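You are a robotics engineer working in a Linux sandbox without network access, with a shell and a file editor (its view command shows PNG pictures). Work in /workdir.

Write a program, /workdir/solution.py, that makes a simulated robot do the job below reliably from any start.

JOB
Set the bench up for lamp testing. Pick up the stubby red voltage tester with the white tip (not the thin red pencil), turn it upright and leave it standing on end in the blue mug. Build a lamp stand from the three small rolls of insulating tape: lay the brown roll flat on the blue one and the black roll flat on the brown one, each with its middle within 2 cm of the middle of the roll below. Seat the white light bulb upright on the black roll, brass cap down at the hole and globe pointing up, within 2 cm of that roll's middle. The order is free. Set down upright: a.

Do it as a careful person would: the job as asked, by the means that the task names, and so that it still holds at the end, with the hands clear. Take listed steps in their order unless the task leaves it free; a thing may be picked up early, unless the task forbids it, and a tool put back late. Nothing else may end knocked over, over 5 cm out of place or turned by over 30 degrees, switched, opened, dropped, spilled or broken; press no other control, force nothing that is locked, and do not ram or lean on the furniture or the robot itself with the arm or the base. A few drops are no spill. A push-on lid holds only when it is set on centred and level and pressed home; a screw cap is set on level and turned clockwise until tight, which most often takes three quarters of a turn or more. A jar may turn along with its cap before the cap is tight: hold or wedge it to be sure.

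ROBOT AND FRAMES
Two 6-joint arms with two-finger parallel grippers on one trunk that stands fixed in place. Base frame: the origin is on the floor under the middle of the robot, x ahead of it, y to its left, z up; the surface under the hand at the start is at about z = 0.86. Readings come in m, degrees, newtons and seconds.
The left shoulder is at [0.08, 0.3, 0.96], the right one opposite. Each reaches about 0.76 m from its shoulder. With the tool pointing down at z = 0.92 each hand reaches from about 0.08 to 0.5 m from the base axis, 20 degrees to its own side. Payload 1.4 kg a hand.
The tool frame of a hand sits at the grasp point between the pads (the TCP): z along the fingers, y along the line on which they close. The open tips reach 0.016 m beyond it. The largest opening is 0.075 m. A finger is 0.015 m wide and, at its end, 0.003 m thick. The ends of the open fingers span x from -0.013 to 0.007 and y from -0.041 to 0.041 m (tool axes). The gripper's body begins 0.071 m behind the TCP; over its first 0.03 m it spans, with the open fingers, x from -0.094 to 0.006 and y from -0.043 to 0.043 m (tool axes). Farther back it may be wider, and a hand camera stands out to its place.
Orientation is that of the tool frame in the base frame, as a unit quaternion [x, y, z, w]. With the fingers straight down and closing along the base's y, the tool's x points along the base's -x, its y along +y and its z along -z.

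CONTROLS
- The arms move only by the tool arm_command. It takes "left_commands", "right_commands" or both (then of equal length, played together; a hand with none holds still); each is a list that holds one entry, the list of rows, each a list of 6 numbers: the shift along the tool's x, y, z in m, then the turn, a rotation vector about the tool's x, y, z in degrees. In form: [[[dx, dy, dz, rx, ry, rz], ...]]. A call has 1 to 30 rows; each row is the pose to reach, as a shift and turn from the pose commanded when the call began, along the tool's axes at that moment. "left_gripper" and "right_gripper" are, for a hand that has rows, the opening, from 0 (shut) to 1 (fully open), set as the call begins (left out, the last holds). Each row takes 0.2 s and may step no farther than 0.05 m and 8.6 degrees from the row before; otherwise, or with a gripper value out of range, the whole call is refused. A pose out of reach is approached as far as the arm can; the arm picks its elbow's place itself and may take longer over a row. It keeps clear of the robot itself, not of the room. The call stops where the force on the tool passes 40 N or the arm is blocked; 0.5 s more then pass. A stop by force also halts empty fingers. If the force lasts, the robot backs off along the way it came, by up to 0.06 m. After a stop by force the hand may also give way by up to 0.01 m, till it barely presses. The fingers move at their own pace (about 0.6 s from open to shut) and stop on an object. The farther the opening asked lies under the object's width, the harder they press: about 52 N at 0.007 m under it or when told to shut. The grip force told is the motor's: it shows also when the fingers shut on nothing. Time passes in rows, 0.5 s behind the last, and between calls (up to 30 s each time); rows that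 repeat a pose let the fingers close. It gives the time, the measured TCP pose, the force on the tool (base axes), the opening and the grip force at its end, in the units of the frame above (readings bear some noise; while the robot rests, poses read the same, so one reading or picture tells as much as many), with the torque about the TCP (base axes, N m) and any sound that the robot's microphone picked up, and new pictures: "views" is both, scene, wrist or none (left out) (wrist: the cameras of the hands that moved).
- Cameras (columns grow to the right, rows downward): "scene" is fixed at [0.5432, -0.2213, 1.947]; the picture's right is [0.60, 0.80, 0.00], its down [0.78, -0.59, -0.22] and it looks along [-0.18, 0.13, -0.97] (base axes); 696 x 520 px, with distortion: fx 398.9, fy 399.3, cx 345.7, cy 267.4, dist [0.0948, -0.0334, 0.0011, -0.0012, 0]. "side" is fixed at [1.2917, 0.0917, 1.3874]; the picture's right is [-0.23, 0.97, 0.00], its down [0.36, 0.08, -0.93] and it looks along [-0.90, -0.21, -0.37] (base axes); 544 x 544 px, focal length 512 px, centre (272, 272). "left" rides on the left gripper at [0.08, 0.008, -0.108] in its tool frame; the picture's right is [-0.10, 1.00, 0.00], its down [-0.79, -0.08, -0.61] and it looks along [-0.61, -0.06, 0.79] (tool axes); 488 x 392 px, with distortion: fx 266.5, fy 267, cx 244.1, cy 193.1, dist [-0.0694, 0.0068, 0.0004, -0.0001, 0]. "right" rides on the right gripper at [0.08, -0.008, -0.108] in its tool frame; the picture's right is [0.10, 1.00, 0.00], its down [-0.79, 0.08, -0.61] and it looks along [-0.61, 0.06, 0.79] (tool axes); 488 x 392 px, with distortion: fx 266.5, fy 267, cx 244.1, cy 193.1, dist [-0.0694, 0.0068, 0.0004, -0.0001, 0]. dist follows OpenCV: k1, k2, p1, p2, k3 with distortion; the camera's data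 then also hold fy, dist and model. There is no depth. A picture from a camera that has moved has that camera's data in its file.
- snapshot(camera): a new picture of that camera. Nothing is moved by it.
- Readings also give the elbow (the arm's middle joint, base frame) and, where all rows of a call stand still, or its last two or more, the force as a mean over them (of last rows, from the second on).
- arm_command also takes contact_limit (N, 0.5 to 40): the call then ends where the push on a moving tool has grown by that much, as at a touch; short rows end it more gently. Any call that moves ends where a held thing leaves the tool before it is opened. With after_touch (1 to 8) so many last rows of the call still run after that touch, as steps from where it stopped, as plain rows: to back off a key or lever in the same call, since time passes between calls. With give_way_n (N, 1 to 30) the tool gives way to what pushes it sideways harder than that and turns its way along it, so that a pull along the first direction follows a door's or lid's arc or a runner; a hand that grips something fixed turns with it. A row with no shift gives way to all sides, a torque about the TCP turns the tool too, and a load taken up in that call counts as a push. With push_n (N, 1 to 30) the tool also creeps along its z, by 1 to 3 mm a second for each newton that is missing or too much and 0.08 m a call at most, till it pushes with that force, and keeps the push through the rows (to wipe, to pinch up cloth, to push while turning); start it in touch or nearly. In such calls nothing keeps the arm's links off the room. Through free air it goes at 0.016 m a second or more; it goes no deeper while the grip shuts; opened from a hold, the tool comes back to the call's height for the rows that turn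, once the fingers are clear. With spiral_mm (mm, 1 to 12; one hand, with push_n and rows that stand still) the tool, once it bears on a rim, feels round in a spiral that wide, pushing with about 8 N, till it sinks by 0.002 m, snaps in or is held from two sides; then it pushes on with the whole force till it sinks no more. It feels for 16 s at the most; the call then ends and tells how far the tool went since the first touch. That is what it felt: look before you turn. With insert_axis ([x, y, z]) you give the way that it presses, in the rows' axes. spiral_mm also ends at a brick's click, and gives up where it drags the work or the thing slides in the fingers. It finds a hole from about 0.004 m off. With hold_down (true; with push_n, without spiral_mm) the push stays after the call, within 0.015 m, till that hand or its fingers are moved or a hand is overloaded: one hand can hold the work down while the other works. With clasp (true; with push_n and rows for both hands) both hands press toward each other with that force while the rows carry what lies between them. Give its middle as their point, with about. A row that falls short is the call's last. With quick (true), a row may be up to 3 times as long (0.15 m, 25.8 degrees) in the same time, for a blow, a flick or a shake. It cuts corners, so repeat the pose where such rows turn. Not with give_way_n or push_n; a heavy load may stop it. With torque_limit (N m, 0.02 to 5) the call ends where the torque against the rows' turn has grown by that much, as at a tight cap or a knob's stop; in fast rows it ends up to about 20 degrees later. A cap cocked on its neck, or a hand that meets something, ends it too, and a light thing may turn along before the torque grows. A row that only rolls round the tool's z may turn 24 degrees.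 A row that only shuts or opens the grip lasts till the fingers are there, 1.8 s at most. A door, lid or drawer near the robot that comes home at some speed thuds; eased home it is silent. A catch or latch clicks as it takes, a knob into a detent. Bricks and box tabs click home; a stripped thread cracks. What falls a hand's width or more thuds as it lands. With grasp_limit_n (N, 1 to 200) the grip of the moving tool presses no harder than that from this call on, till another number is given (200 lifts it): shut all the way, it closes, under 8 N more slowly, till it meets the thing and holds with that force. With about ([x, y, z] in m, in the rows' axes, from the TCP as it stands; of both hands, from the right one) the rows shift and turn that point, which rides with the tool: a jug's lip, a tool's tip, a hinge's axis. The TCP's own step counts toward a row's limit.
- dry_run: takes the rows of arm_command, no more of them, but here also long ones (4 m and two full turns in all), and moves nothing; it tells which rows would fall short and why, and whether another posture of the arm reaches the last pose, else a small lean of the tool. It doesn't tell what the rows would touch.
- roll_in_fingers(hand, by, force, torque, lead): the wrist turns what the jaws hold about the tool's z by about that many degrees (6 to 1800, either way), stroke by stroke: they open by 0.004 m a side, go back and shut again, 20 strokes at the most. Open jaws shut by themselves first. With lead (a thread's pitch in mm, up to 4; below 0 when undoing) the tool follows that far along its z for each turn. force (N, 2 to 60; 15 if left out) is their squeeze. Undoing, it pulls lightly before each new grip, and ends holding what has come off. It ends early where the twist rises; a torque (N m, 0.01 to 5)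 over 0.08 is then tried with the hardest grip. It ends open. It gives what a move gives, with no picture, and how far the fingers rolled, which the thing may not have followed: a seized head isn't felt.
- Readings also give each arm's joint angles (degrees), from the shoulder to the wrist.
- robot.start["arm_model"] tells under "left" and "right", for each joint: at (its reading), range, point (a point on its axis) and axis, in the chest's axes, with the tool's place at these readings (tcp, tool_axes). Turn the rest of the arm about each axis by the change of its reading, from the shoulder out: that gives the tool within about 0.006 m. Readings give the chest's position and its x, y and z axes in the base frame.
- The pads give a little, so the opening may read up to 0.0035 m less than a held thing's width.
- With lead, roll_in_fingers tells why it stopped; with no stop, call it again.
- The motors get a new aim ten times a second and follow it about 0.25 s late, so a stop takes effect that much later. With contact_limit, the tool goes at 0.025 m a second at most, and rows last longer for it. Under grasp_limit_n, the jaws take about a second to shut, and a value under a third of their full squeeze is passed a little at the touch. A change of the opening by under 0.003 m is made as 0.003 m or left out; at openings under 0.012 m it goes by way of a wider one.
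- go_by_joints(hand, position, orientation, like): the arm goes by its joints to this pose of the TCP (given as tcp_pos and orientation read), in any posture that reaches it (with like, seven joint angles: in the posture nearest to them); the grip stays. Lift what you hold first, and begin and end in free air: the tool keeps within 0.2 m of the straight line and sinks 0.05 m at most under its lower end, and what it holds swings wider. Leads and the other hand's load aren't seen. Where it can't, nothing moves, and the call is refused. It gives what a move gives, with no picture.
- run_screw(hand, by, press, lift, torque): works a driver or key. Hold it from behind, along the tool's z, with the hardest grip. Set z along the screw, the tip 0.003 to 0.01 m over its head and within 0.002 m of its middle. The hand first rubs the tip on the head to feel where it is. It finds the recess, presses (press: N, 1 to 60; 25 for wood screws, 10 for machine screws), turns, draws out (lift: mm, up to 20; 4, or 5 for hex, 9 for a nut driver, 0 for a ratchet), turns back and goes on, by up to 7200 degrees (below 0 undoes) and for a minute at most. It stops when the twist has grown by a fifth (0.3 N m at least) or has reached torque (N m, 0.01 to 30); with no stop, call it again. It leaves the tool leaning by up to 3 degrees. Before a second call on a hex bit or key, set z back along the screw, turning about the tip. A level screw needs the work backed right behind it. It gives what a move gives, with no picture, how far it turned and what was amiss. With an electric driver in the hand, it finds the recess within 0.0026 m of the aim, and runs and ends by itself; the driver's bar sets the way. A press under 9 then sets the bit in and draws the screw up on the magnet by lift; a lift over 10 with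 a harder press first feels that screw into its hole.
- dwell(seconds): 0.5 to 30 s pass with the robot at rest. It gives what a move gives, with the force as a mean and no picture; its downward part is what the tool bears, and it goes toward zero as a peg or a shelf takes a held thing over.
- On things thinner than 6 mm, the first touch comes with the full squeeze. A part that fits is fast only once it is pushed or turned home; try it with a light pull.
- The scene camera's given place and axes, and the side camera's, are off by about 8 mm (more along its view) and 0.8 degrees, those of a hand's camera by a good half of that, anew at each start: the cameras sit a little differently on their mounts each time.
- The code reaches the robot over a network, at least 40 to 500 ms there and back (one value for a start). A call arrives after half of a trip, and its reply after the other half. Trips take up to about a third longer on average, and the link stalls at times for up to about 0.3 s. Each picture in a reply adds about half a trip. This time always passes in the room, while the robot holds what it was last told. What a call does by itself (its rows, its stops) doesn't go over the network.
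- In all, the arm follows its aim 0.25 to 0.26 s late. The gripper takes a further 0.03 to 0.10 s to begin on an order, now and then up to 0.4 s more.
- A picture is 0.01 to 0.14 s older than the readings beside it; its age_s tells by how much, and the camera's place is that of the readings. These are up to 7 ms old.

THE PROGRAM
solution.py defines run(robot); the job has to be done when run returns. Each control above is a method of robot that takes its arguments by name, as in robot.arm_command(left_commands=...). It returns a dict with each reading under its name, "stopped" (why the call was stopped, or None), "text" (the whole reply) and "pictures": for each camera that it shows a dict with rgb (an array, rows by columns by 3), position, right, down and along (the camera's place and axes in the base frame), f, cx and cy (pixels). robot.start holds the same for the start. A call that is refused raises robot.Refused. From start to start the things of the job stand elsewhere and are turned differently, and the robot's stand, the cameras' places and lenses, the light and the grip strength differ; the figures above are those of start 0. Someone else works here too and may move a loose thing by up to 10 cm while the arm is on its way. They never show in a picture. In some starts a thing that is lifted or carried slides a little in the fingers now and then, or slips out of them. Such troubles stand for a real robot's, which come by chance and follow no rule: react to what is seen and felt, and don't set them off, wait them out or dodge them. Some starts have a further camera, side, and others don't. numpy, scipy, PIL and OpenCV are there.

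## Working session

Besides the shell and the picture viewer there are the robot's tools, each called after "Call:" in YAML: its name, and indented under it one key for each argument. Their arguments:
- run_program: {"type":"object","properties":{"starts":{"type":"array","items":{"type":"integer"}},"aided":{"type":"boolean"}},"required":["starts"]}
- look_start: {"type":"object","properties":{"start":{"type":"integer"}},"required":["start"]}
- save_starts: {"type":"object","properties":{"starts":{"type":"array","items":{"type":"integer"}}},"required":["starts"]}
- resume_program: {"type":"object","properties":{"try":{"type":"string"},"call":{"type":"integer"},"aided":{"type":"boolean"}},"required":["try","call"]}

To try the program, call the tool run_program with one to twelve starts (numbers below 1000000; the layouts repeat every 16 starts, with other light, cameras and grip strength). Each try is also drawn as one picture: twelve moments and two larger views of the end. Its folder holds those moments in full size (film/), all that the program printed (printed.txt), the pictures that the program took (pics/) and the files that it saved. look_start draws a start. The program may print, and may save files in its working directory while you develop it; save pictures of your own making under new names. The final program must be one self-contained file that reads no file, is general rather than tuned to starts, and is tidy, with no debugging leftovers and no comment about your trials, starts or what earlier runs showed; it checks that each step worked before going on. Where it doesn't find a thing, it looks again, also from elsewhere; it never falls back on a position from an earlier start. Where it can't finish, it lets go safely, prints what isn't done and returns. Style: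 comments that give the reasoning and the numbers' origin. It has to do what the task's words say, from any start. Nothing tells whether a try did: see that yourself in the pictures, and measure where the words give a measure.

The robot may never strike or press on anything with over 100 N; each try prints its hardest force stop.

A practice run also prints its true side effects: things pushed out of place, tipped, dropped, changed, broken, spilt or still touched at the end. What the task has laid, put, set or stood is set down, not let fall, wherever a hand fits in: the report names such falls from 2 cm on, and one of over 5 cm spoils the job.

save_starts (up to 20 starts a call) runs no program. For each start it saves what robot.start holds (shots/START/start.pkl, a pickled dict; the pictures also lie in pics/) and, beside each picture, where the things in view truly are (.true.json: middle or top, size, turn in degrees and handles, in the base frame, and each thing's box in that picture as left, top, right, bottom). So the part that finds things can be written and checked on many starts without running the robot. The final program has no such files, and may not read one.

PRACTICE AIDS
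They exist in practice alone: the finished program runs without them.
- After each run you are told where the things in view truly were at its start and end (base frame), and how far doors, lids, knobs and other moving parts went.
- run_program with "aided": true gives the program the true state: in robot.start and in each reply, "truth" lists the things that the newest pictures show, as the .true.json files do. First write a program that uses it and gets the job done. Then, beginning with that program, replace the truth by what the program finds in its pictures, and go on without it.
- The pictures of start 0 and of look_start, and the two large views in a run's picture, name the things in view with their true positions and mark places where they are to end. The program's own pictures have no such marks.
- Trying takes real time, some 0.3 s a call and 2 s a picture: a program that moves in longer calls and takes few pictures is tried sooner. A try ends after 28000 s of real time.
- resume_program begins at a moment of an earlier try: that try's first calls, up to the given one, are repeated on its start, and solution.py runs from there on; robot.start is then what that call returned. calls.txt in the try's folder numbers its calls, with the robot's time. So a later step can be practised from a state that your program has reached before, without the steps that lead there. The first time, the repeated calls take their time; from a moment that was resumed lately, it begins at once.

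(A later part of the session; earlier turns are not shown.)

View /workdir/v/scene0.png

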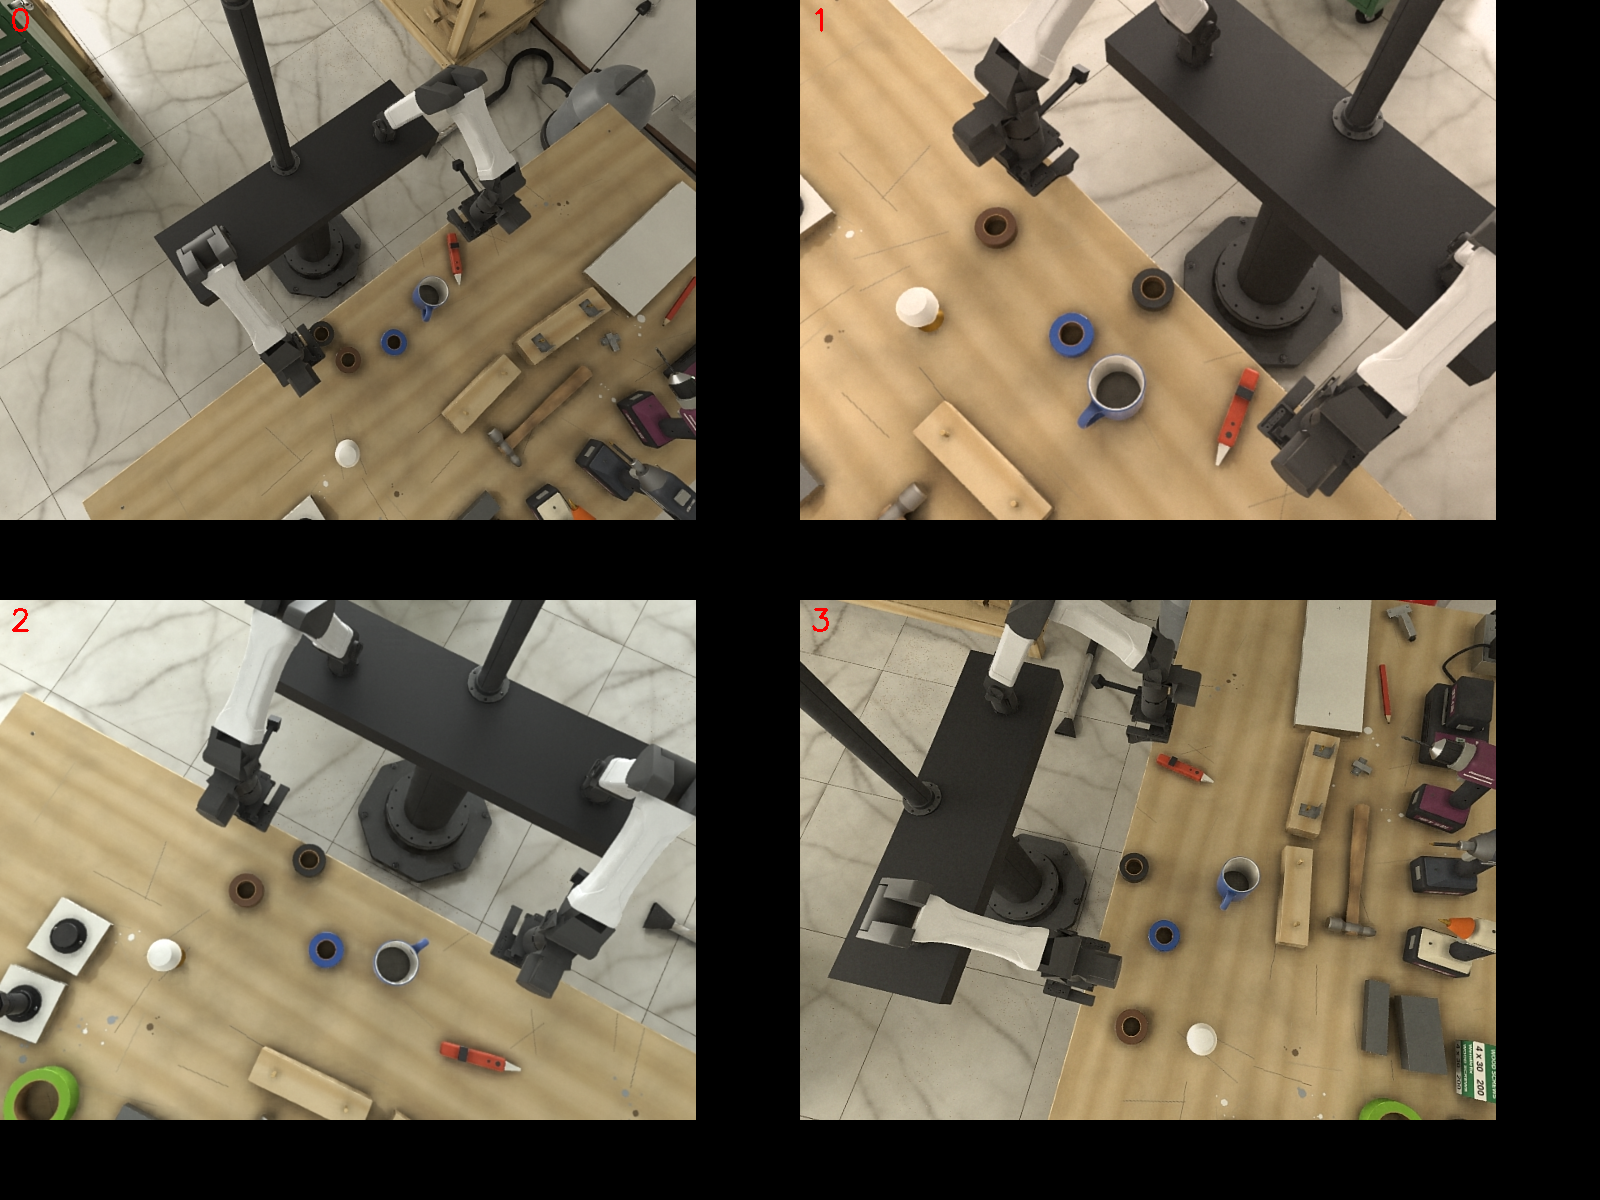

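View /workdir/v/scene1.png

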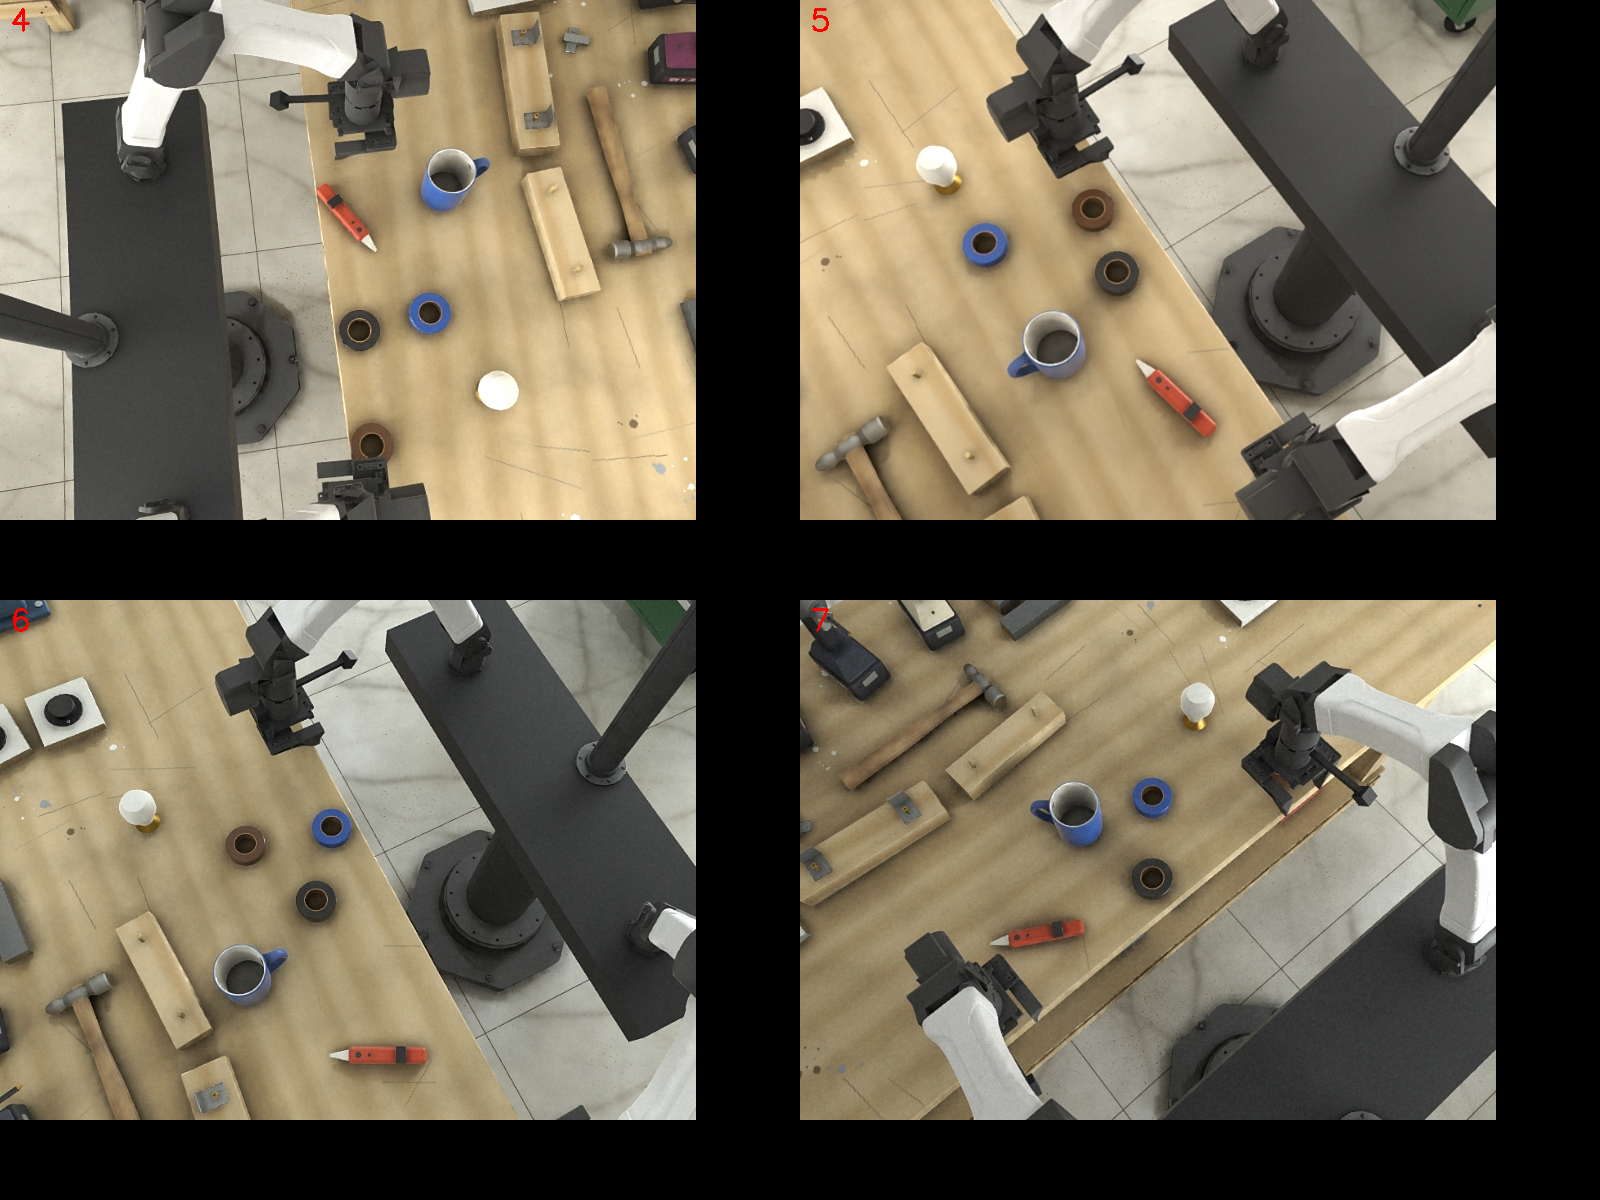

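View /workdir/v/scene2.png

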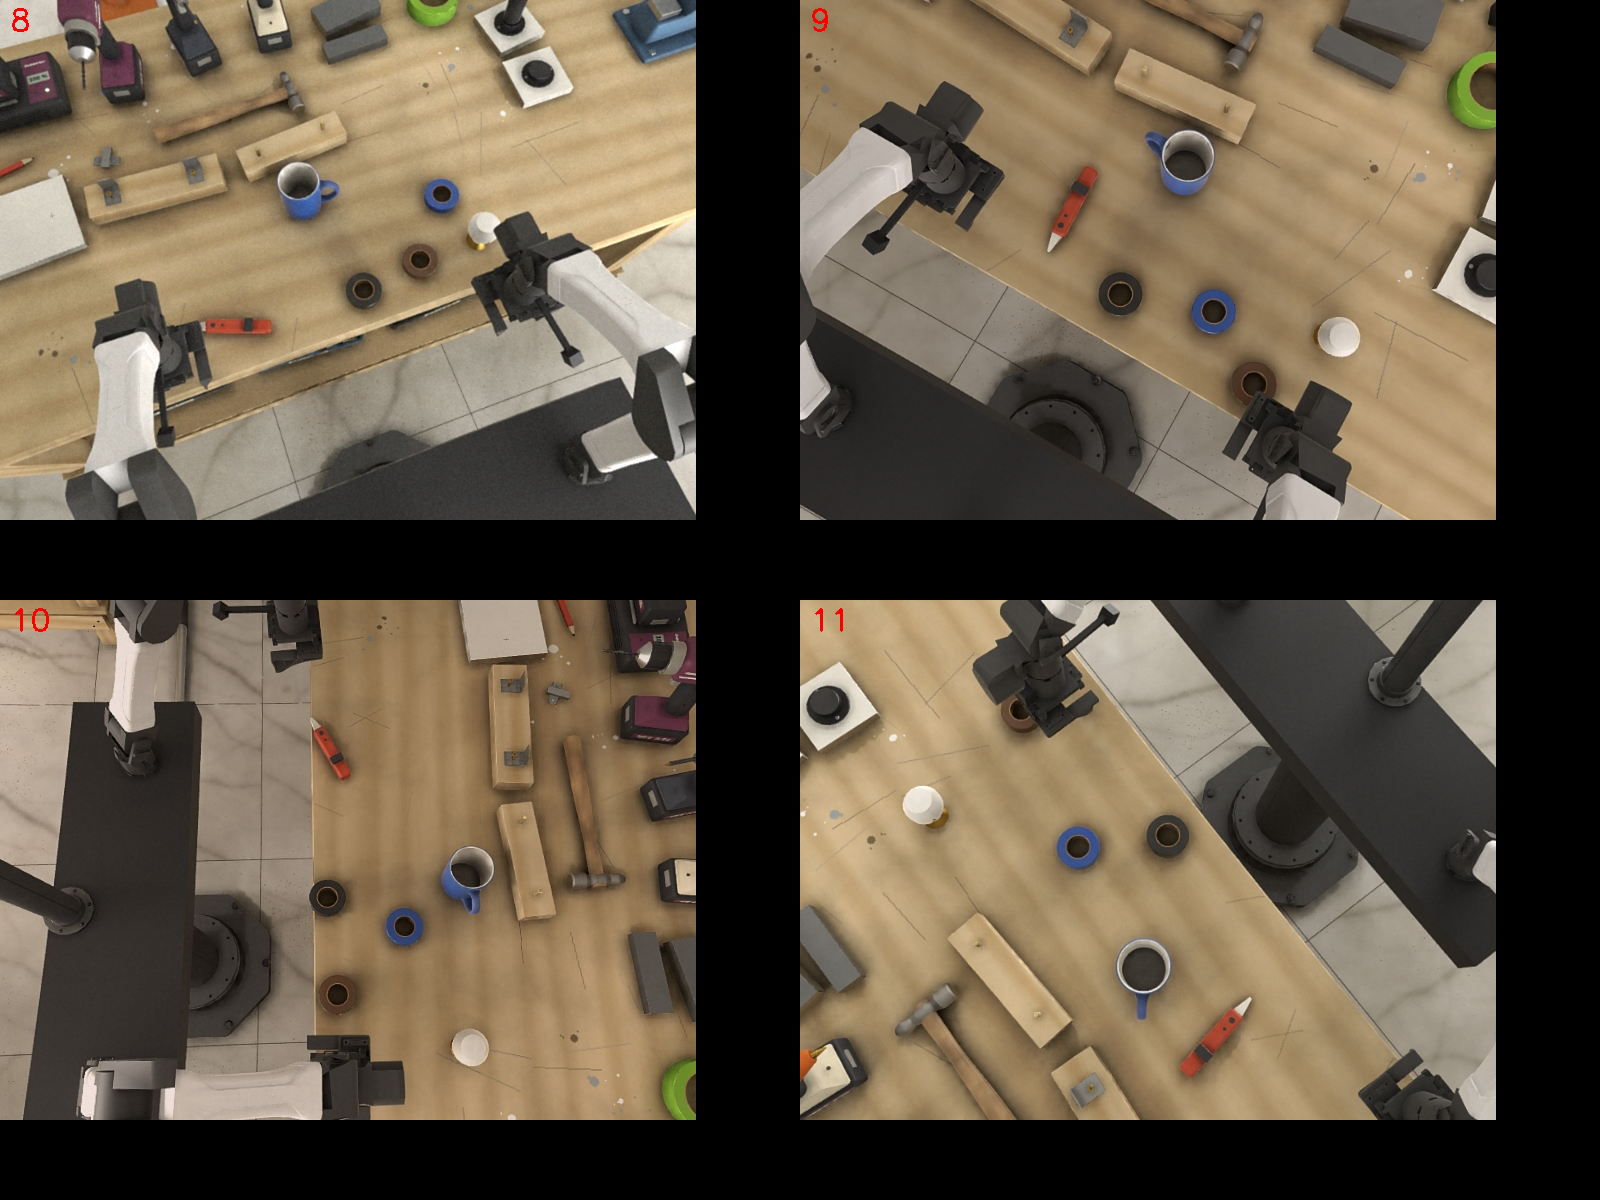

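View /workdir/v/scene3.png

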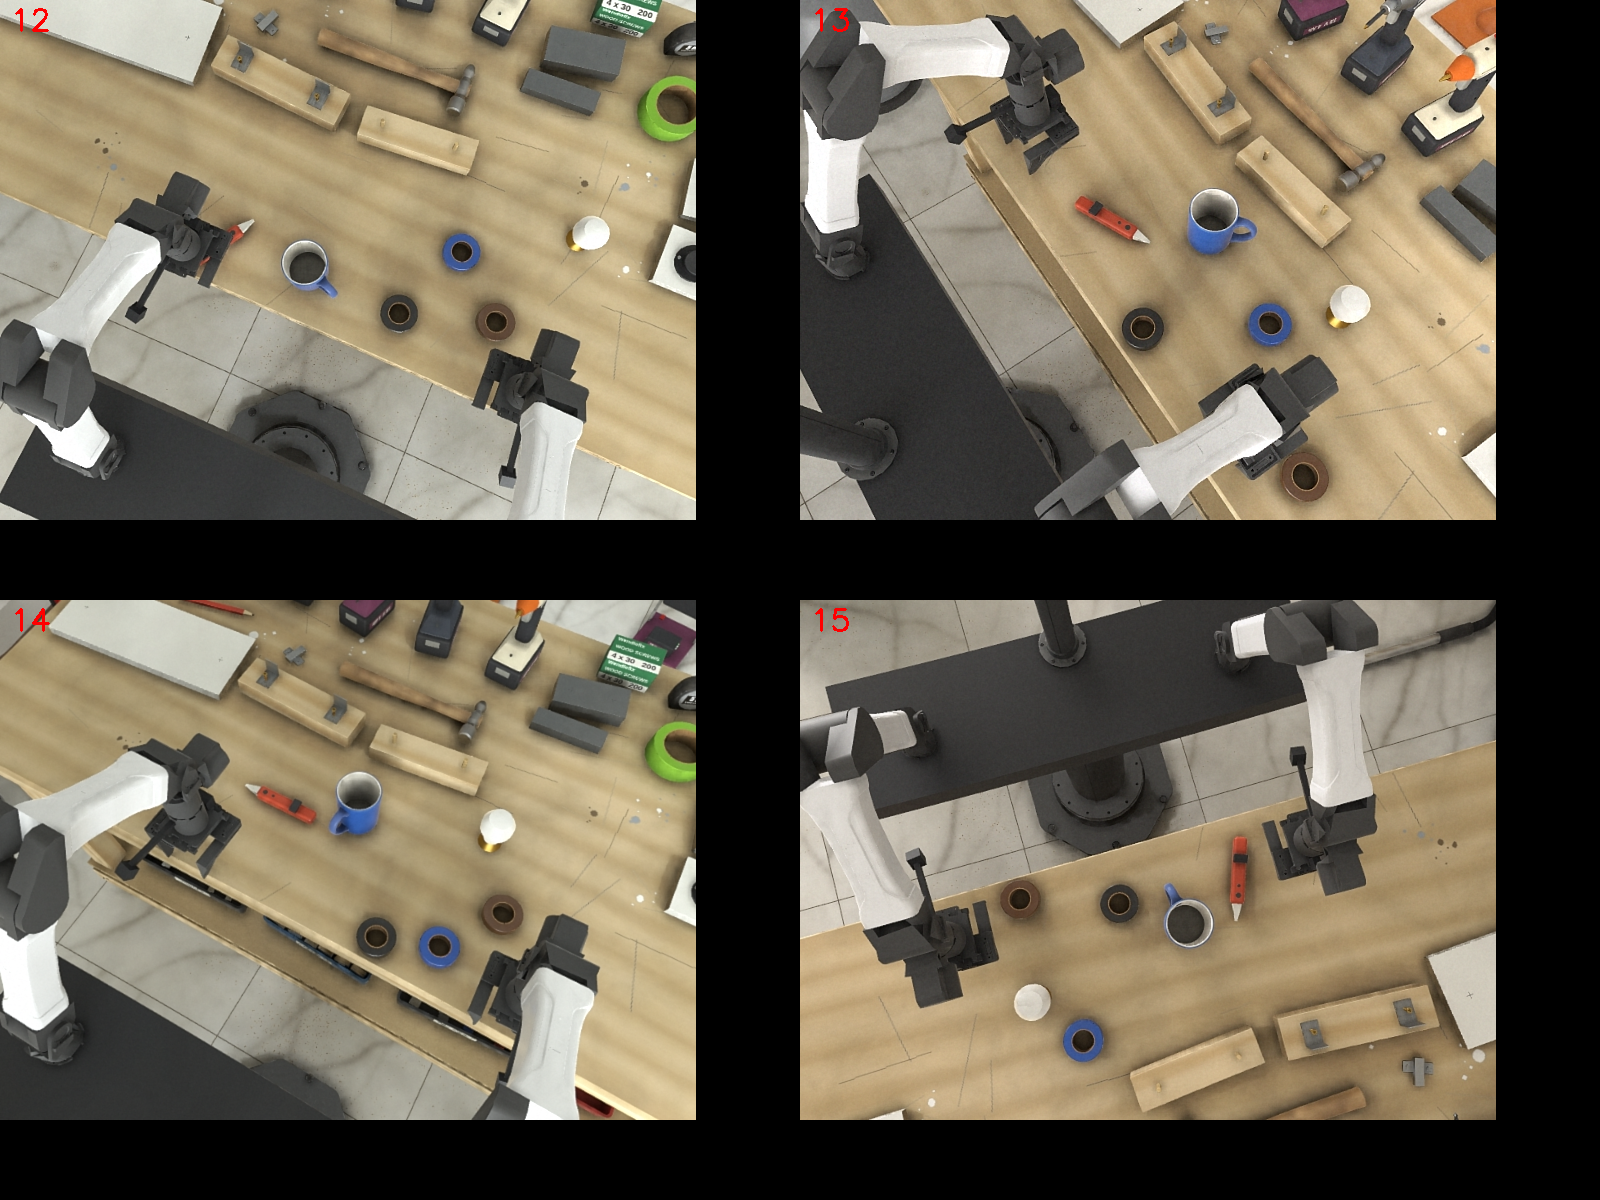

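```bash
cd /workdir; python3 -c "
import pickle, json, numpy as np, cv2
rows={'lamp marked a':[], 'voltage pen':[], 'mug':[], 'roll of insulating tape':[]}
for s in range(16):
    d=pickle.load(open(f'shots/{s}/start.pkl','rb'))
    p=d['pictures']['side']
    print(s,p['position'],p['along'],p['f'],p['rgb'].shape)
    t=json.load(open(f'shots/{s}/pics/000_side.true.json'))
    im=p['rgb'][:,:,::-1]
    seen=set()
    for th in t['things']:
        if th['name'] in rows and 'box' in th and th['name'] not in seen:
            seen.add(th['name'])
            l,tp,r,b=th['box']; c=((l+r)/2,(tp+b)/2); sz=int(max(r-l,b-tp)*1.3)
            crop=cv2.getRectSubPix(np.ascontiguousarray(im),(sz,sz),c)
            rows[th['name']].append(cv2.resize(crop,(200,200),interpolation=cv2.INTER_CUBIC))
out=[]
for k,v in rows.items():
    v=v+[np.zeros((200,200,3),np.uint8)]*(16-len(v))
    out.append(np.hstack(v[:8])); out.append(np.hstack(v[8:16]))
cv2.imwrite('v/zoom.png',np.vstack(out))
"
```

```text
0 [1.2917 0.0917 1.3874] [-0.9036 -0.2092 -0.3738] 511.6 (544, 544, 3)
1 [ 1.1837 -0.4082  1.2997] [-0.8512  0.4049 -0.3339] 661.8 (544, 544, 3)
2 [1.3816 0.2596 1.2613] [-0.9253 -0.2929 -0.2411] 464.4 (544, 544, 3)
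3 [ 0.9346 -0.8095  1.2658] [-0.4733  0.8222 -0.3162] 609.1 (544, 544, 3)
4 [1.0197 0.4555 1.3177] [-0.7469 -0.5697 -0.343 ] 618.4 (544, 544, 3)
5 [1.0959 0.439  1.4007] [-0.714  -0.562  -0.4177] 543.2 (544, 544, 3)
6 [ 1.1987 -0.4809  1.229 ] [-0.8272  0.5161 -0.2223] 677.9 (544, 544, 3)
7 [ 1.0697 -0.5334  1.2977] [-0.7701  0.5478 -0.3269] 675.4 (544, 544, 3)
8 [ 0.9559 -0.6527  1.3416] [-0.5617  0.7101 -0.4245] 594.7 (544, 544, 3)
9 [1.0736 0.3772 1.3933] [-0.7421 -0.4946 -0.4525] 639.3 (544, 544, 3)
10 [1.3508 0.1179 1.3486] [-0.9441 -0.0821 -0.3192] 473.6 (544, 544, 3)
11 [0.8507 0.8758 1.2902] [-0.4017 -0.8731 -0.2763] 674.5 (544, 544, 3)
12 [1.1914 0.4988 1.3506] [-0.7271 -0.5963 -0.3401] 503.9 (544, 544, 3)
13 [ 1.0638 -0.6107  1.3374] [-0.75    0.5457 -0.3737] 681.1 (544, 544, 3)
14 [0.8782 0.6235 1.4067] [-0.4159 -0.748  -0.5173] 621.2 (544, 544, 3)
15 [1.1681 0.3009 1.3009] [-0.878  -0.3713 -0.3021] 588.7 (544, 544, 3)
```

View /workdir/v/zoom.png

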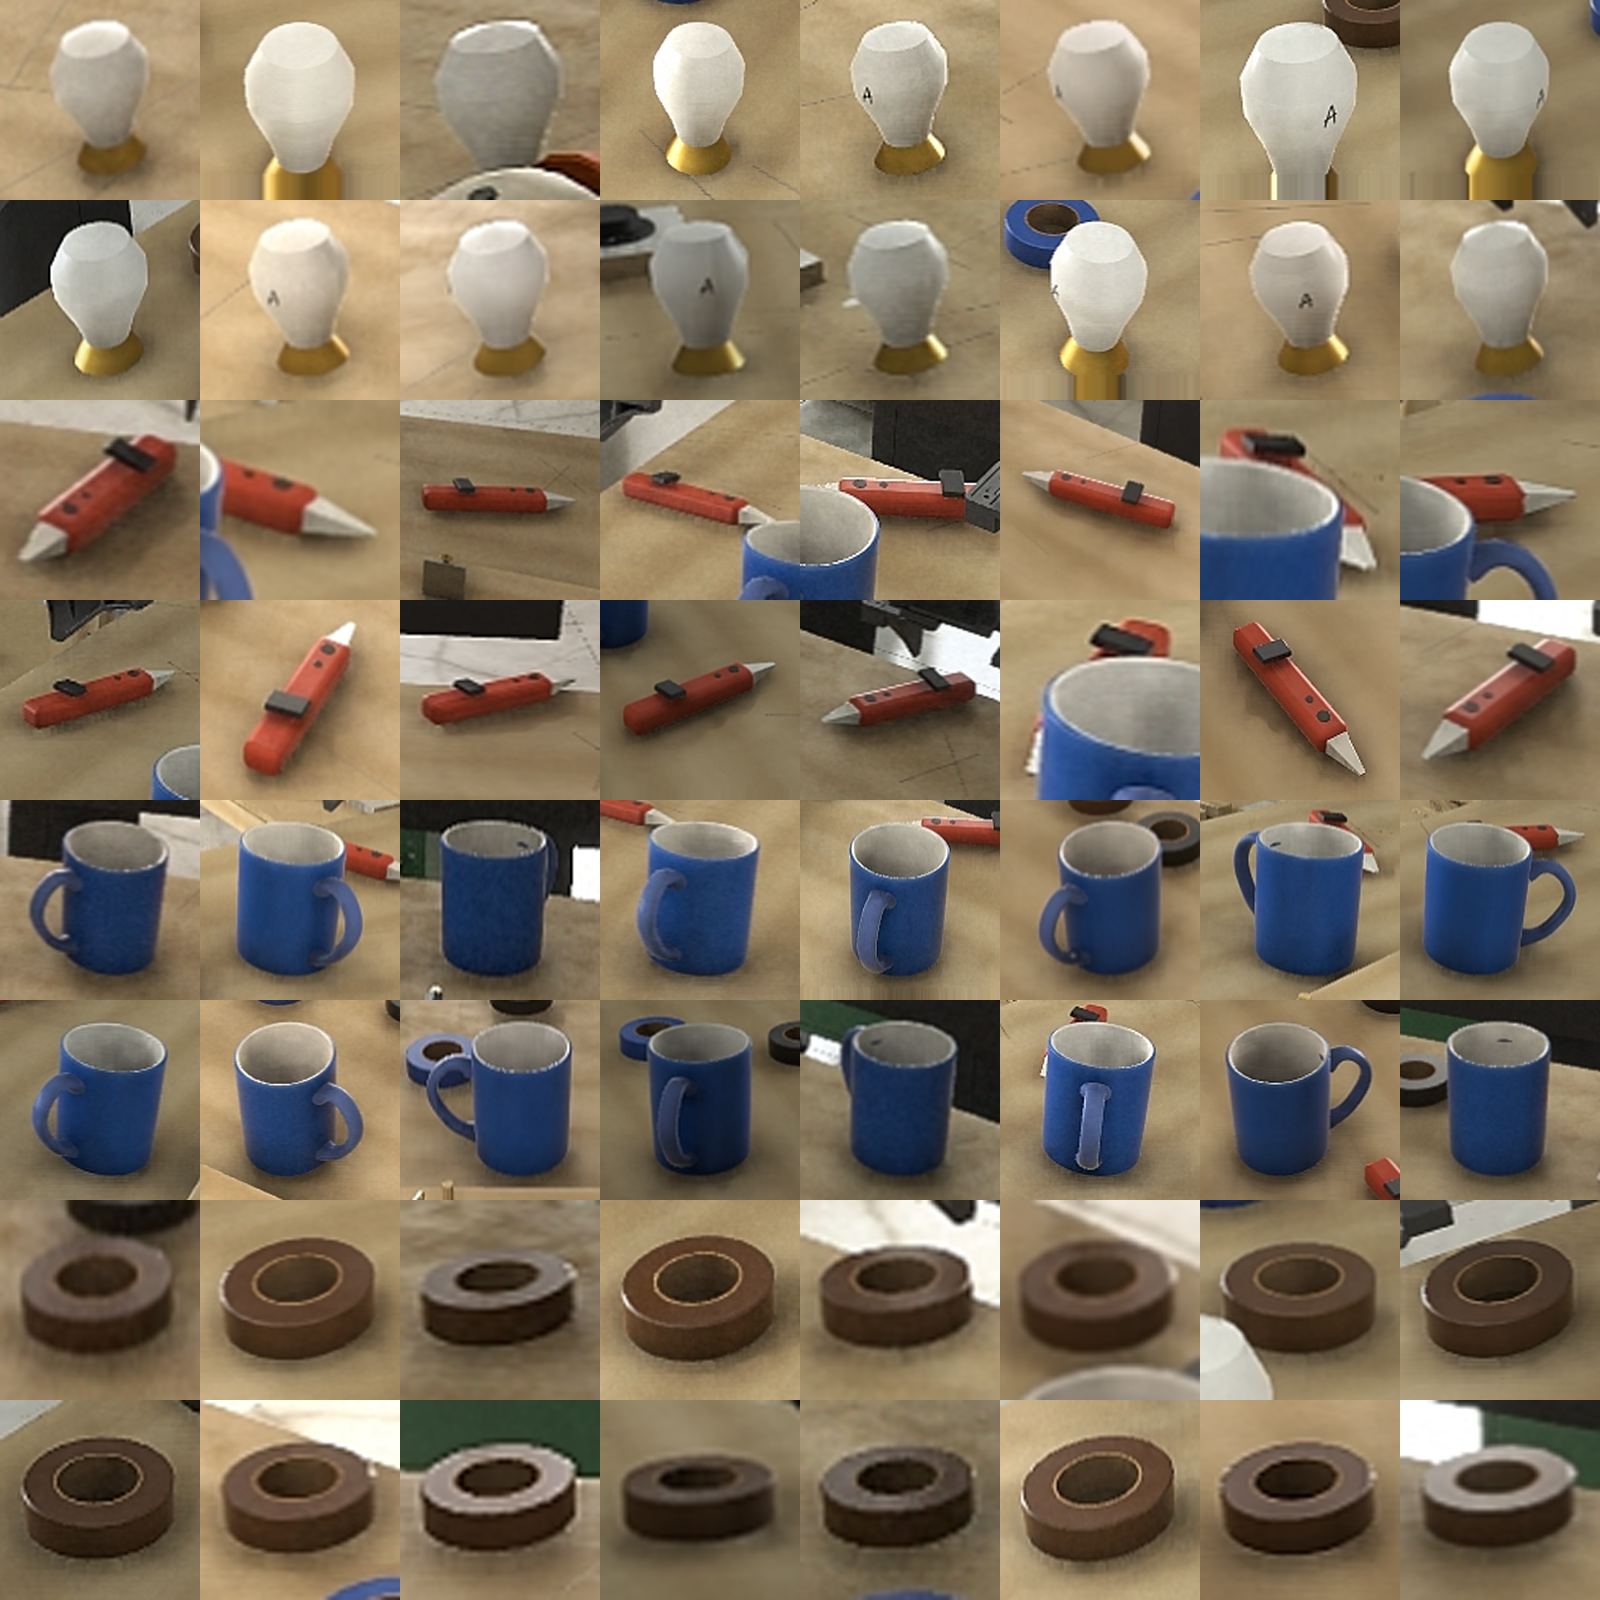

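```bash
mkdir -p /workdir/dev; cd /workdir; cat > dev/kin.py <<'EOF'
import numpy as np, math
from scipy.spatial.transform import Rotation as Rot

def rotv(v):
    v=np.asarray(v,float); a=math.sqrt(v@v)
    if a<1e-12: return np.eye(3)
    x,y,z=v/a; K=np.array([[0,-z,y],[z,0,-x],[-y,x,0]])
    return np.eye(3)+math.sin(a)*K+(1-math.cos(a))*K@K
def logr(R): return Rot.from_matrix(R).as_rotvec()
def tool_rot(az,tilt,roll=0.0):
    """az: heading of the lean; tilt: from straight down; roll about the vertical before the lean (deg)"""
    D=np.diag([-1.,1.,-1.]); r=math.radians
    return rotv([0,0,r(az)])@rotv([0,-r(tilt),0])@rotv([0,0,r(roll)])@D
class Kin:
    def __init__(s,start,hand):
        m=start['arm_model'][hand]; c=np.array(start['chest position']); A=np.array(start['chest axes']).T
        s.idx=[i for i,a in enumerate(m['axis']) if np.linalg.norm(a)>0.5]
        s.at=np.radians(np.array(m['at'])[s.idx]); s.rng=np.radians(np.array(m['range'])[s.idx])
        s.pt=np.array(m['point'])[s.idx]@A.T+c; ax=np.array(m['axis'])[s.idx]@A.T; s.ax=ax/np.linalg.norm(ax,axis=1)[:,None]
        s.p0=A@np.array(m['tcp'])+c; s.R0=Rot.from_matrix(A@np.array(m['tool_axes']).T).as_matrix()
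    def fk(s,q):
        R=np.eye(3); t=np.zeros(3); P=[];W=[]
        for i in range(6):
            P.append(R@s.pt[i]+t); W.append(R@s.ax[i])
            Ri=rotv(s.ax[i]*(q[i]-s.at[i])); t=t+R@(s.pt[i]-Ri@s.pt[i]); R=R@Ri
        return R@s.p0+t,R@s.R0,np.array(P),np.array(W)
    def ik(s,p,R,q=None,it=60):
        q=s.at.copy() if q is None else np.array(q,float)
        for _ in range(it):
            pc,Rc,P,W=s.fk(q); e=np.r_[p-pc,0.2*logr(R@Rc.T)]
            if e@e<1e-9: break
            J=np.vstack([np.cross(W,pc-P).T,0.2*W.T])
            dq=np.linalg.solve(J.T@J+1e-5*np.eye(6),J.T@e); dq*=min(1,0.4/np.abs(dq).max())
            q=np.clip(q+dq,s.rng[:,0],s.rng[:,1])
        return q,np.linalg.norm(e)
EOF
python3 -c "
import sys; sys.path.insert(0,'dev')
from kin import *
import pickle
np.set_printoptions(precision=3,suppress=True,linewidth=150)
d=pickle.load(open('shots/0/start.pkl','rb'))
k=Kin(d,'right')
for z in (0.872,0.92,0.98,1.05):
  for tilt in (0,10,20,30,40,50,60,70,80,90):
    ok=[]
    q=None
    for r in np.arange(0.2,0.85,0.01):
        qq,e=k.ik(np.array([0.06+r,-0.3,z]),tool_rot(0,tilt))
        if e<1e-3: ok.append((r,np.degrees(qq)))
    print(z,tilt,round(ok[0][0],2),round(ok[-1][0],2),ok[0][1].round(),ok[-1][1].round())
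"
```

```text
0.872 0 0.2 0.46 [ -0.  -0. 131.  50.  90.  -0.] [-0. 62. 35. 83. 90. -0.]
0.872 10 0.2 0.51 [ -0. -11. 139.  42.  90.  -0.] [-0. 70. 19. 81. 90. -0.]
0.872 20 0.2 0.55 [ -0. -21. 147.  34.  90.  -0.] [-0. 66. 28. 66. 90. -0.]
0.872 30 0.2 0.59 [ -0. -32. 155.  27.  90.  -0.] [-0. 64. 34. 52. 90. -0.]
0.872 40 0.2 0.64 [ -0. -44. 163.  21.  90.  -0.] [-0. 71. 23. 45. 90. -0.]
0.872 50 0.2 0.68 [ -0. -59. 171.  18.  90.  -0.] [-0. 74. 24. 32. 90. -0.]
0.872 60 0.26 0.71 [ -0. -35. 174. -19.  90.  -0.] [-0. 73. 33. 14. 90. -0.]
0.872 70 0.31 0.74 [ -0.  -7. 175. -58.  90.  -0.] [-0. 78. 31.  1. 90. -0.]
0.872 80 0.37 0.76 [ -0.  20. 167. -87.  90.  -0.] [ -0.  82.  30. -12.  90.  -0.]
0.872 90 0.51 0.77 [ -0.  42. 135. -87.  90.  -0.] [ -0.  87.  29. -27.  90.  -0.]
0.92 0 0.2 0.44 [ -0.  -4. 123.  62.  90.  -0.] [-0. 55. 37. 88. 90. -0.]
0.92 10 0.2 0.49 [ -0. -14. 130.  54.  90.  -0.] [-0. 61. 25. 84. 90. -0.]
0.92 20 0.2 0.53 [ -0. -25. 137.  47.  90.  -0.] [-0. 58. 31. 70. 90. -0.]
0.92 30 0.2 0.58 [ -0. -35. 145.  41.  90.  -0.] [-0. 64. 24. 63. 90. -0.]
0.92 40 0.2 0.62 [ -0. -47. 153.  34.  90.  -0.] [-0. 61. 33. 46. 90. -0.]
0.92 50 0.2 0.67 [ -0. -60. 160.  30.  90.  -0.] [-0. 71. 18. 41. 90. -0.]
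0.92 60 0.2 0.7 [ -0. -74. 167.  27.  90.  -0.] [-0. 66. 34. 19. 90. -0.]
0.92 70 0.21 0.74 [ -0. -87. 175.  22.  90.  -0.] [-0. 79. 17. 14. 90. -0.]
0.92 80 0.33 0.76 [ -0. -12. 173. -62.  90.  -0.] [-0. 79. 27. -5. 90. -0.]
0.92 90 0.43 0.77 [ -0.  22. 155. -87.  90.  -0.] [ -0.  81.  32. -23.  90.  -0.]
0.98 0 0.2 0.38 [ -0.  -6. 110.  76.  90.  -0.] [-0. 36. 57. 87. 90. -0.]
0.98 10 0.2 0.45 [ -0. -15. 117.  68.  90.  -0.] [-0. 47. 37. 86. 90. -0.]
0.98 20 0.2 0.5 [ -0. -25. 124.  61.  90.  -0.] [-0. 51. 31. 78. 90. -0.]
0.98 30 0.2 0.55 [ -0. -35. 131.  54.  90.  -0.] [-0. 55. 27. 69. 90. -0.]
0.98 40 0.2 0.6 [ -0. -46. 138.  47.  90.  -0.] [-0. 59. 23. 58. 90. -0.]
0.98 50 0.2 0.64 [ -0. -57. 146.  41.  90.  -0.] [-0. 56. 33. 40. 90. -0.]
0.98 60 0.2 0.69 [ -0. -68. 153.  35.  90.  -0.] [-0. 67. 19. 34. 90. -0.]
0.98 70 0.2 0.72 [ -0. -81. 161.  30.  90.  -0.] [-0. 65. 32. 13. 90. -0.]
0.98 80 0.22 0.75 [ -0. -87. 170.  18.  90.  -0.] [-0. 71. 29.  0. 90. -0.]
0.98 90 0.32 0.77 [ -0. -30. 174. -55.  90.  -0.] [ -0.  77.  25. -12.  90.  -0.]Traceback (most recent call last):
  File "<string>", line 15, in <module>
    print(z,tilt,round(ok[0][0],2),round(ok[-1][0],2),ok[0][1].round(),ok[-1][1].round())
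                       ~~^^^
IndexError: list index out of range
```

```bash
cd /workdir; cat > dev/probe1.py <<'EOF'
import pickle
np.set_printoptions(precision=4,suppress=True,linewidth=160)
LOG=[]
def pose(r,h): return np.array(r[h+'_tcp_pos']),Rot.from_quat(r[h+'_orientation']).as_matrix()
def run(robot):
    cmd={h:pose(robot.start,h) for h in ('left','right')}
    def go(h,p,R,grip=None,views=None,**kw):
        p0,R0=cmd[h]; p=np.array(p); d=R0.T@(p-p0); w=np.degrees(logr(R0.T@R))
        n=max(1,int(np.ceil(max(np.linalg.norm(d)/0.03,np.linalg.norm(w)/7))))
        rows=[[*(d*(i+1)/n),*(w*(i+1)/n)] for i in range(n)]
        rows=[[float(x) for x in r] for r in rows]
        a={h+'_commands':[rows]}
        if grip is not None: a[h+'_gripper']=grip
        if views: a['views']=views
        r=robot.arm_command(**a,**kw); cmd[h]=(p,R)
        pm,Rm=pose(r,h)
        print(h,'cmd',p,'err mm',(pm-p)*1000,'rot',np.degrees(logr(Rm@R.T)),'F',r[h+'_wrist_force'],r['stopped'],r['time'],r[h+'_gripper_width'])
        LOG.append((h,p,R,r)); return r
    r=go('left',cmd['left'][0]+[0,0,0.09],cmd['left'][1]); print(r['text']); print(r.keys())
    go('left',[0.3,0.5,1.0],tool_rot(40,10))
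    go('right',cmd['right'][0]+[0,0,0.09],cmd['right'][1],views='both')
    T=np.array([0.532,-0.203]); az=np.degrees(np.arctan2(T[1]+0.3,T[0]-0.06))
    go('right',[*T,0.99],tool_rot(az,25),views='both')
    go('right',[*T,0.93],tool_rot(az,25),views='both')
    r=robot.dwell(seconds=2); print(pose(r,'right')[0])
    for i in range(1,5): go('right',[T[0],T[1]+0.002*i,0.93],tool_rot(az,25))
    for i in range(3,-3,-1): go('right',[T[0],T[1]+0.002*i,0.93],tool_rot(az,25))
    for i in range(1,5): go('right',[T[0],T[1],0.93+0.002*i],tool_rot(az,25))
    for i in range(3,-3,-1): go('right',[T[0],T[1],0.93+0.002*i],tool_rot(az,25))
    go('right',[*T,0.93],tool_rot(az,25),grip=0.5,views='wrist')
    go('right',[*T,0.93],tool_rot(az,25),grip=0.0,views='wrist')
    go('right',[*T,0.96],tool_rot(az,45),grip=1.0,views='both')
    go('right',[0.6,-0.3,1.05],tool_rot(0,60),views='both')
    go('right',[0.64,-0.334,0.98],tool_rot(-3,60),views='both')
    go('right',[0.6,-0.2,1.1],tool_rot(10,90),views='both')
    go('right',[0.6,-0.2,1.1],tool_rot(10,90)@rotv([0,0,np.pi/2]),views='both')
    go('right',[0.5,-0.2,1.1],tool_rot(10,45),views='both')
    go('right',[0.4,-0.2,1.0],tool_rot(10,10),views='both')
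    print(robot.snapshot(camera='right').keys())
    print(robot.dry_run(right_commands=[[[0,0,-0.3,0,0,0]]]))
    pickle.dump(LOG,open('log.pkl','wb'))
EOF
cat dev/kin.py dev/probe1.py > solution.py
```

```text
(no output)
```

Call:
run_program:
  starts: [0]
  aided: true

```text
start 0: the program ran to its end; ended at 43 s after 37 calls; force stops 0; side effects: none; picture: runs/002_start0/film.png
truly, at the start (base frame, m): voltage pen middle [0.495, 0.206, 0.87], turned -32.0 degrees; mug middle [0.541, 0.058, 0.907], turned -49.0 degrees; roll of insulating tape middle [0.532, -0.203, 0.869], turned -6.0 degrees; roll of insulating tape middle [0.57, -0.078, 0.869], turned 121.0 degrees; roll of insulating tape middle [0.435, -0.219, 0.869], turned -99.0 degrees; lamp marked a middle [0.7, -0.334, 0.906], turned -115.0 degrees; voltage pen power switch middle [0.465, 0.225, 0.884], turned to -7.0 degrees (shut -7.0, open 7.0); right rail screw middle [0.791, 0.22, 0.903], slid to 0.0 (shut 0.0, open 0.016); carcass rail middle [0.8, 0.3, 0.878], turned -93.0 degrees; right rail bracket middle [0.804, 0.22, 0.903], turned to -0.0 degrees (shut 0.0, open 90.0); left rail bracket middle [0.812, 0.379, 0.903], turned to -0.0 degrees (shut 0.0, open 90.0); front leg plate middle [0.78, -0.52, 0.877], turned -90.0 degrees; left dowel middle [0.794, 0.09, 0.906], slid to 0.0 (shut 0.0, open 0.012)
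truly, at the end (base frame, m): voltage pen middle [0.495, 0.206, 0.87], turned -32.0 degrees; mug middle [0.541, 0.058, 0.907], turned -49.0 degrees; roll of insulating tape middle [0.532, -0.203, 0.869], turned -6.0 degrees; roll of insulating tape middle [0.57, -0.078, 0.869], turned 121.0 degrees; roll of insulating tape middle [0.435, -0.219, 0.869], turned -99.0 degrees; lamp marked a middle [0.7, -0.334, 0.906], turned -115.0 degrees; voltage pen power switch middle [0.465, 0.225, 0.884], turned to -7.0 degrees (shut -7.0, open 7.0); right dowel middle [0.806, -0.05, 0.906], slid to 0.0 (shut 0.0, open 0.012)
truly, parts that move: voltage pen power switch turns from -7 (shut) to 7 (open) degrees: -7 at the start, -7 to -7 on the way, -7 at the end; right rail screw slides from 0 (shut) to 16 (open) mm: 0 at the start, 0 to 0 on the way, 0 at the end; right rail bracket turns from 0 (shut) to 90 (open) degrees: -0 at the start, -0 to -0 on the way, -0 at the end; left rail bracket turns from 0 (shut) to 90 (open) degrees: -0 at the start, -0 to -0 on the way, -0 at the end; left dowel slides from 0 (shut) to 12 (open) mm: 0 at the start, 0 to 0 on the way, 0 at the end; right dowel slides from 0 (shut) to 12 (open) mm: 0 at the start, 0 to 0 on the way, 0 at the end
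 F [5.1, 1.2, 1.8] None 29.1 0.0749
right cmd [ 0.6  -0.3   1.05] err mm [-4.3  2.8 -2.4] rot [-0.3704  0.2544  0.1832] F [-9.2, 0.4, -4.5] None 30.7 0.0749
right cmd [ 0.64  -0.334  0.98 ] err mm [-5.   1.3  0.4] rot [-0.0623  0.3554 -0.0859] F [-6.9, 0.9, -1.1] None 32.0 0.0749
right cmd [ 0.6 -0.2  1.1] err mm [ 2.3 -0.1 -4.5] rot [-0.0111  1.0562  0.1395] F [2.7, -0.2, -0.8] None 34.0 0.0749
right cmd [ 0.6 -0.2  1.1] err mm [-0.8  1.1  6.2] rot [-0.0742 -0.4667 -0.0158] F [-0.6, 1.3, 2.6] None 37.3 0.0749
right cmd [ 0.5 -0.2  1.1] err mm [ 0.  -0.7  1.4] rot [ 0.6749 -0.2958 -0.1664] F [-6.4, -2.6, -5.4] None 40.9 0.0749
right cmd [ 0.4 -0.2  1. ] err mm [ 3.3 -2.1  5.5] rot [-0.0916 -1.0631  0.0002] F [0.6, -0.6, 1.4] None 42.6 0.0749
dict_keys(['stopped', 'text', 'taken', 'truth', 'pictures'])
{'stopped': None, 'text': 'right hand would fall short: row 1 (row 1: joint 4 at its end (1 is at the shoulder); short by 0.242 m and 0.0 degrees; no clear posture reaches the last pose from here)', 'right hand would fall short': 'row 1 (row 1: joint 4 at its end (1 is at the shoulder); short by 0.242 m and 0.0 degrees; no clear posture reaches the last pose from here)', 'truth': [{'name': 'voltage pen', 'centre': [0.495, 0.206, 0.87], 'size': [0.15, 0.024, 0.02], 'yaw': -32.0, 'tilt': 0, 'foot_top_z': [0.86, 0.88]}, {'name': 'mug', 'centre': [0.541, 0.058, 0.907], 'size': [0.116, 0.078, 0.095], 'yaw': -49.0, 'tilt': 0, 'foot_top_z': [0.86, 0.955], 'handles': [[0.576, 0.018, 0.915]]}, {'name': 'roll of insulating tape', 'centre': [0.532, -0.203, 0.869], 'size': [0.068, 0.068, 0.019], 'yaw': -6.0, 'tilt': 0, 'foot_top_z': [0.86, 0.879]}, {'name': 'roll of insulating tape', 'centre': [0.57, -0.078, 0.869], 'size': [0.068, 0.068, 0.019], 'yaw': 121.0, 'tilt': 0, 'foot_top_z':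 [0.86, 0.879]}, {'name': 'roll of insulating tape', 'centre': [0.435, -0.219, 0.869], 'size': [0.068, 0.068, 0.019], 'yaw': -99.0, 'tilt': 0, 'foot_top_z': [0.86, 0.879]}, {'name': 'lamp marked a', 'centre': [0.7, -0.334, 0.906], 'size': [0.058, 0.058, 0.093], 'yaw': -115.0, 'tilt': 0, 'foot_top_z': [0.86, 0.953]}, {'name': 'voltage pen power switch', 'centre': [0.465, 0.225, 0.884], 'handles': [[0.46, 0.217, 0.888]], 'moves': 'turns', 'axis': [0.84, -0.54, 0.0], 'pivot': [0.465, 0.225, 0.884], 'now': -7.0, 'shut_open': [-7.0, 7.0]}, {'name': 'right dowel', 'centre': [0.806, -0.05, 0.906], 'moves': 'slides', 'axis': [0.0, 0.0, -1.0], 'now': 0.0, 'shut_open': [0.0, 0.012]}], 'pictures': {}}
```

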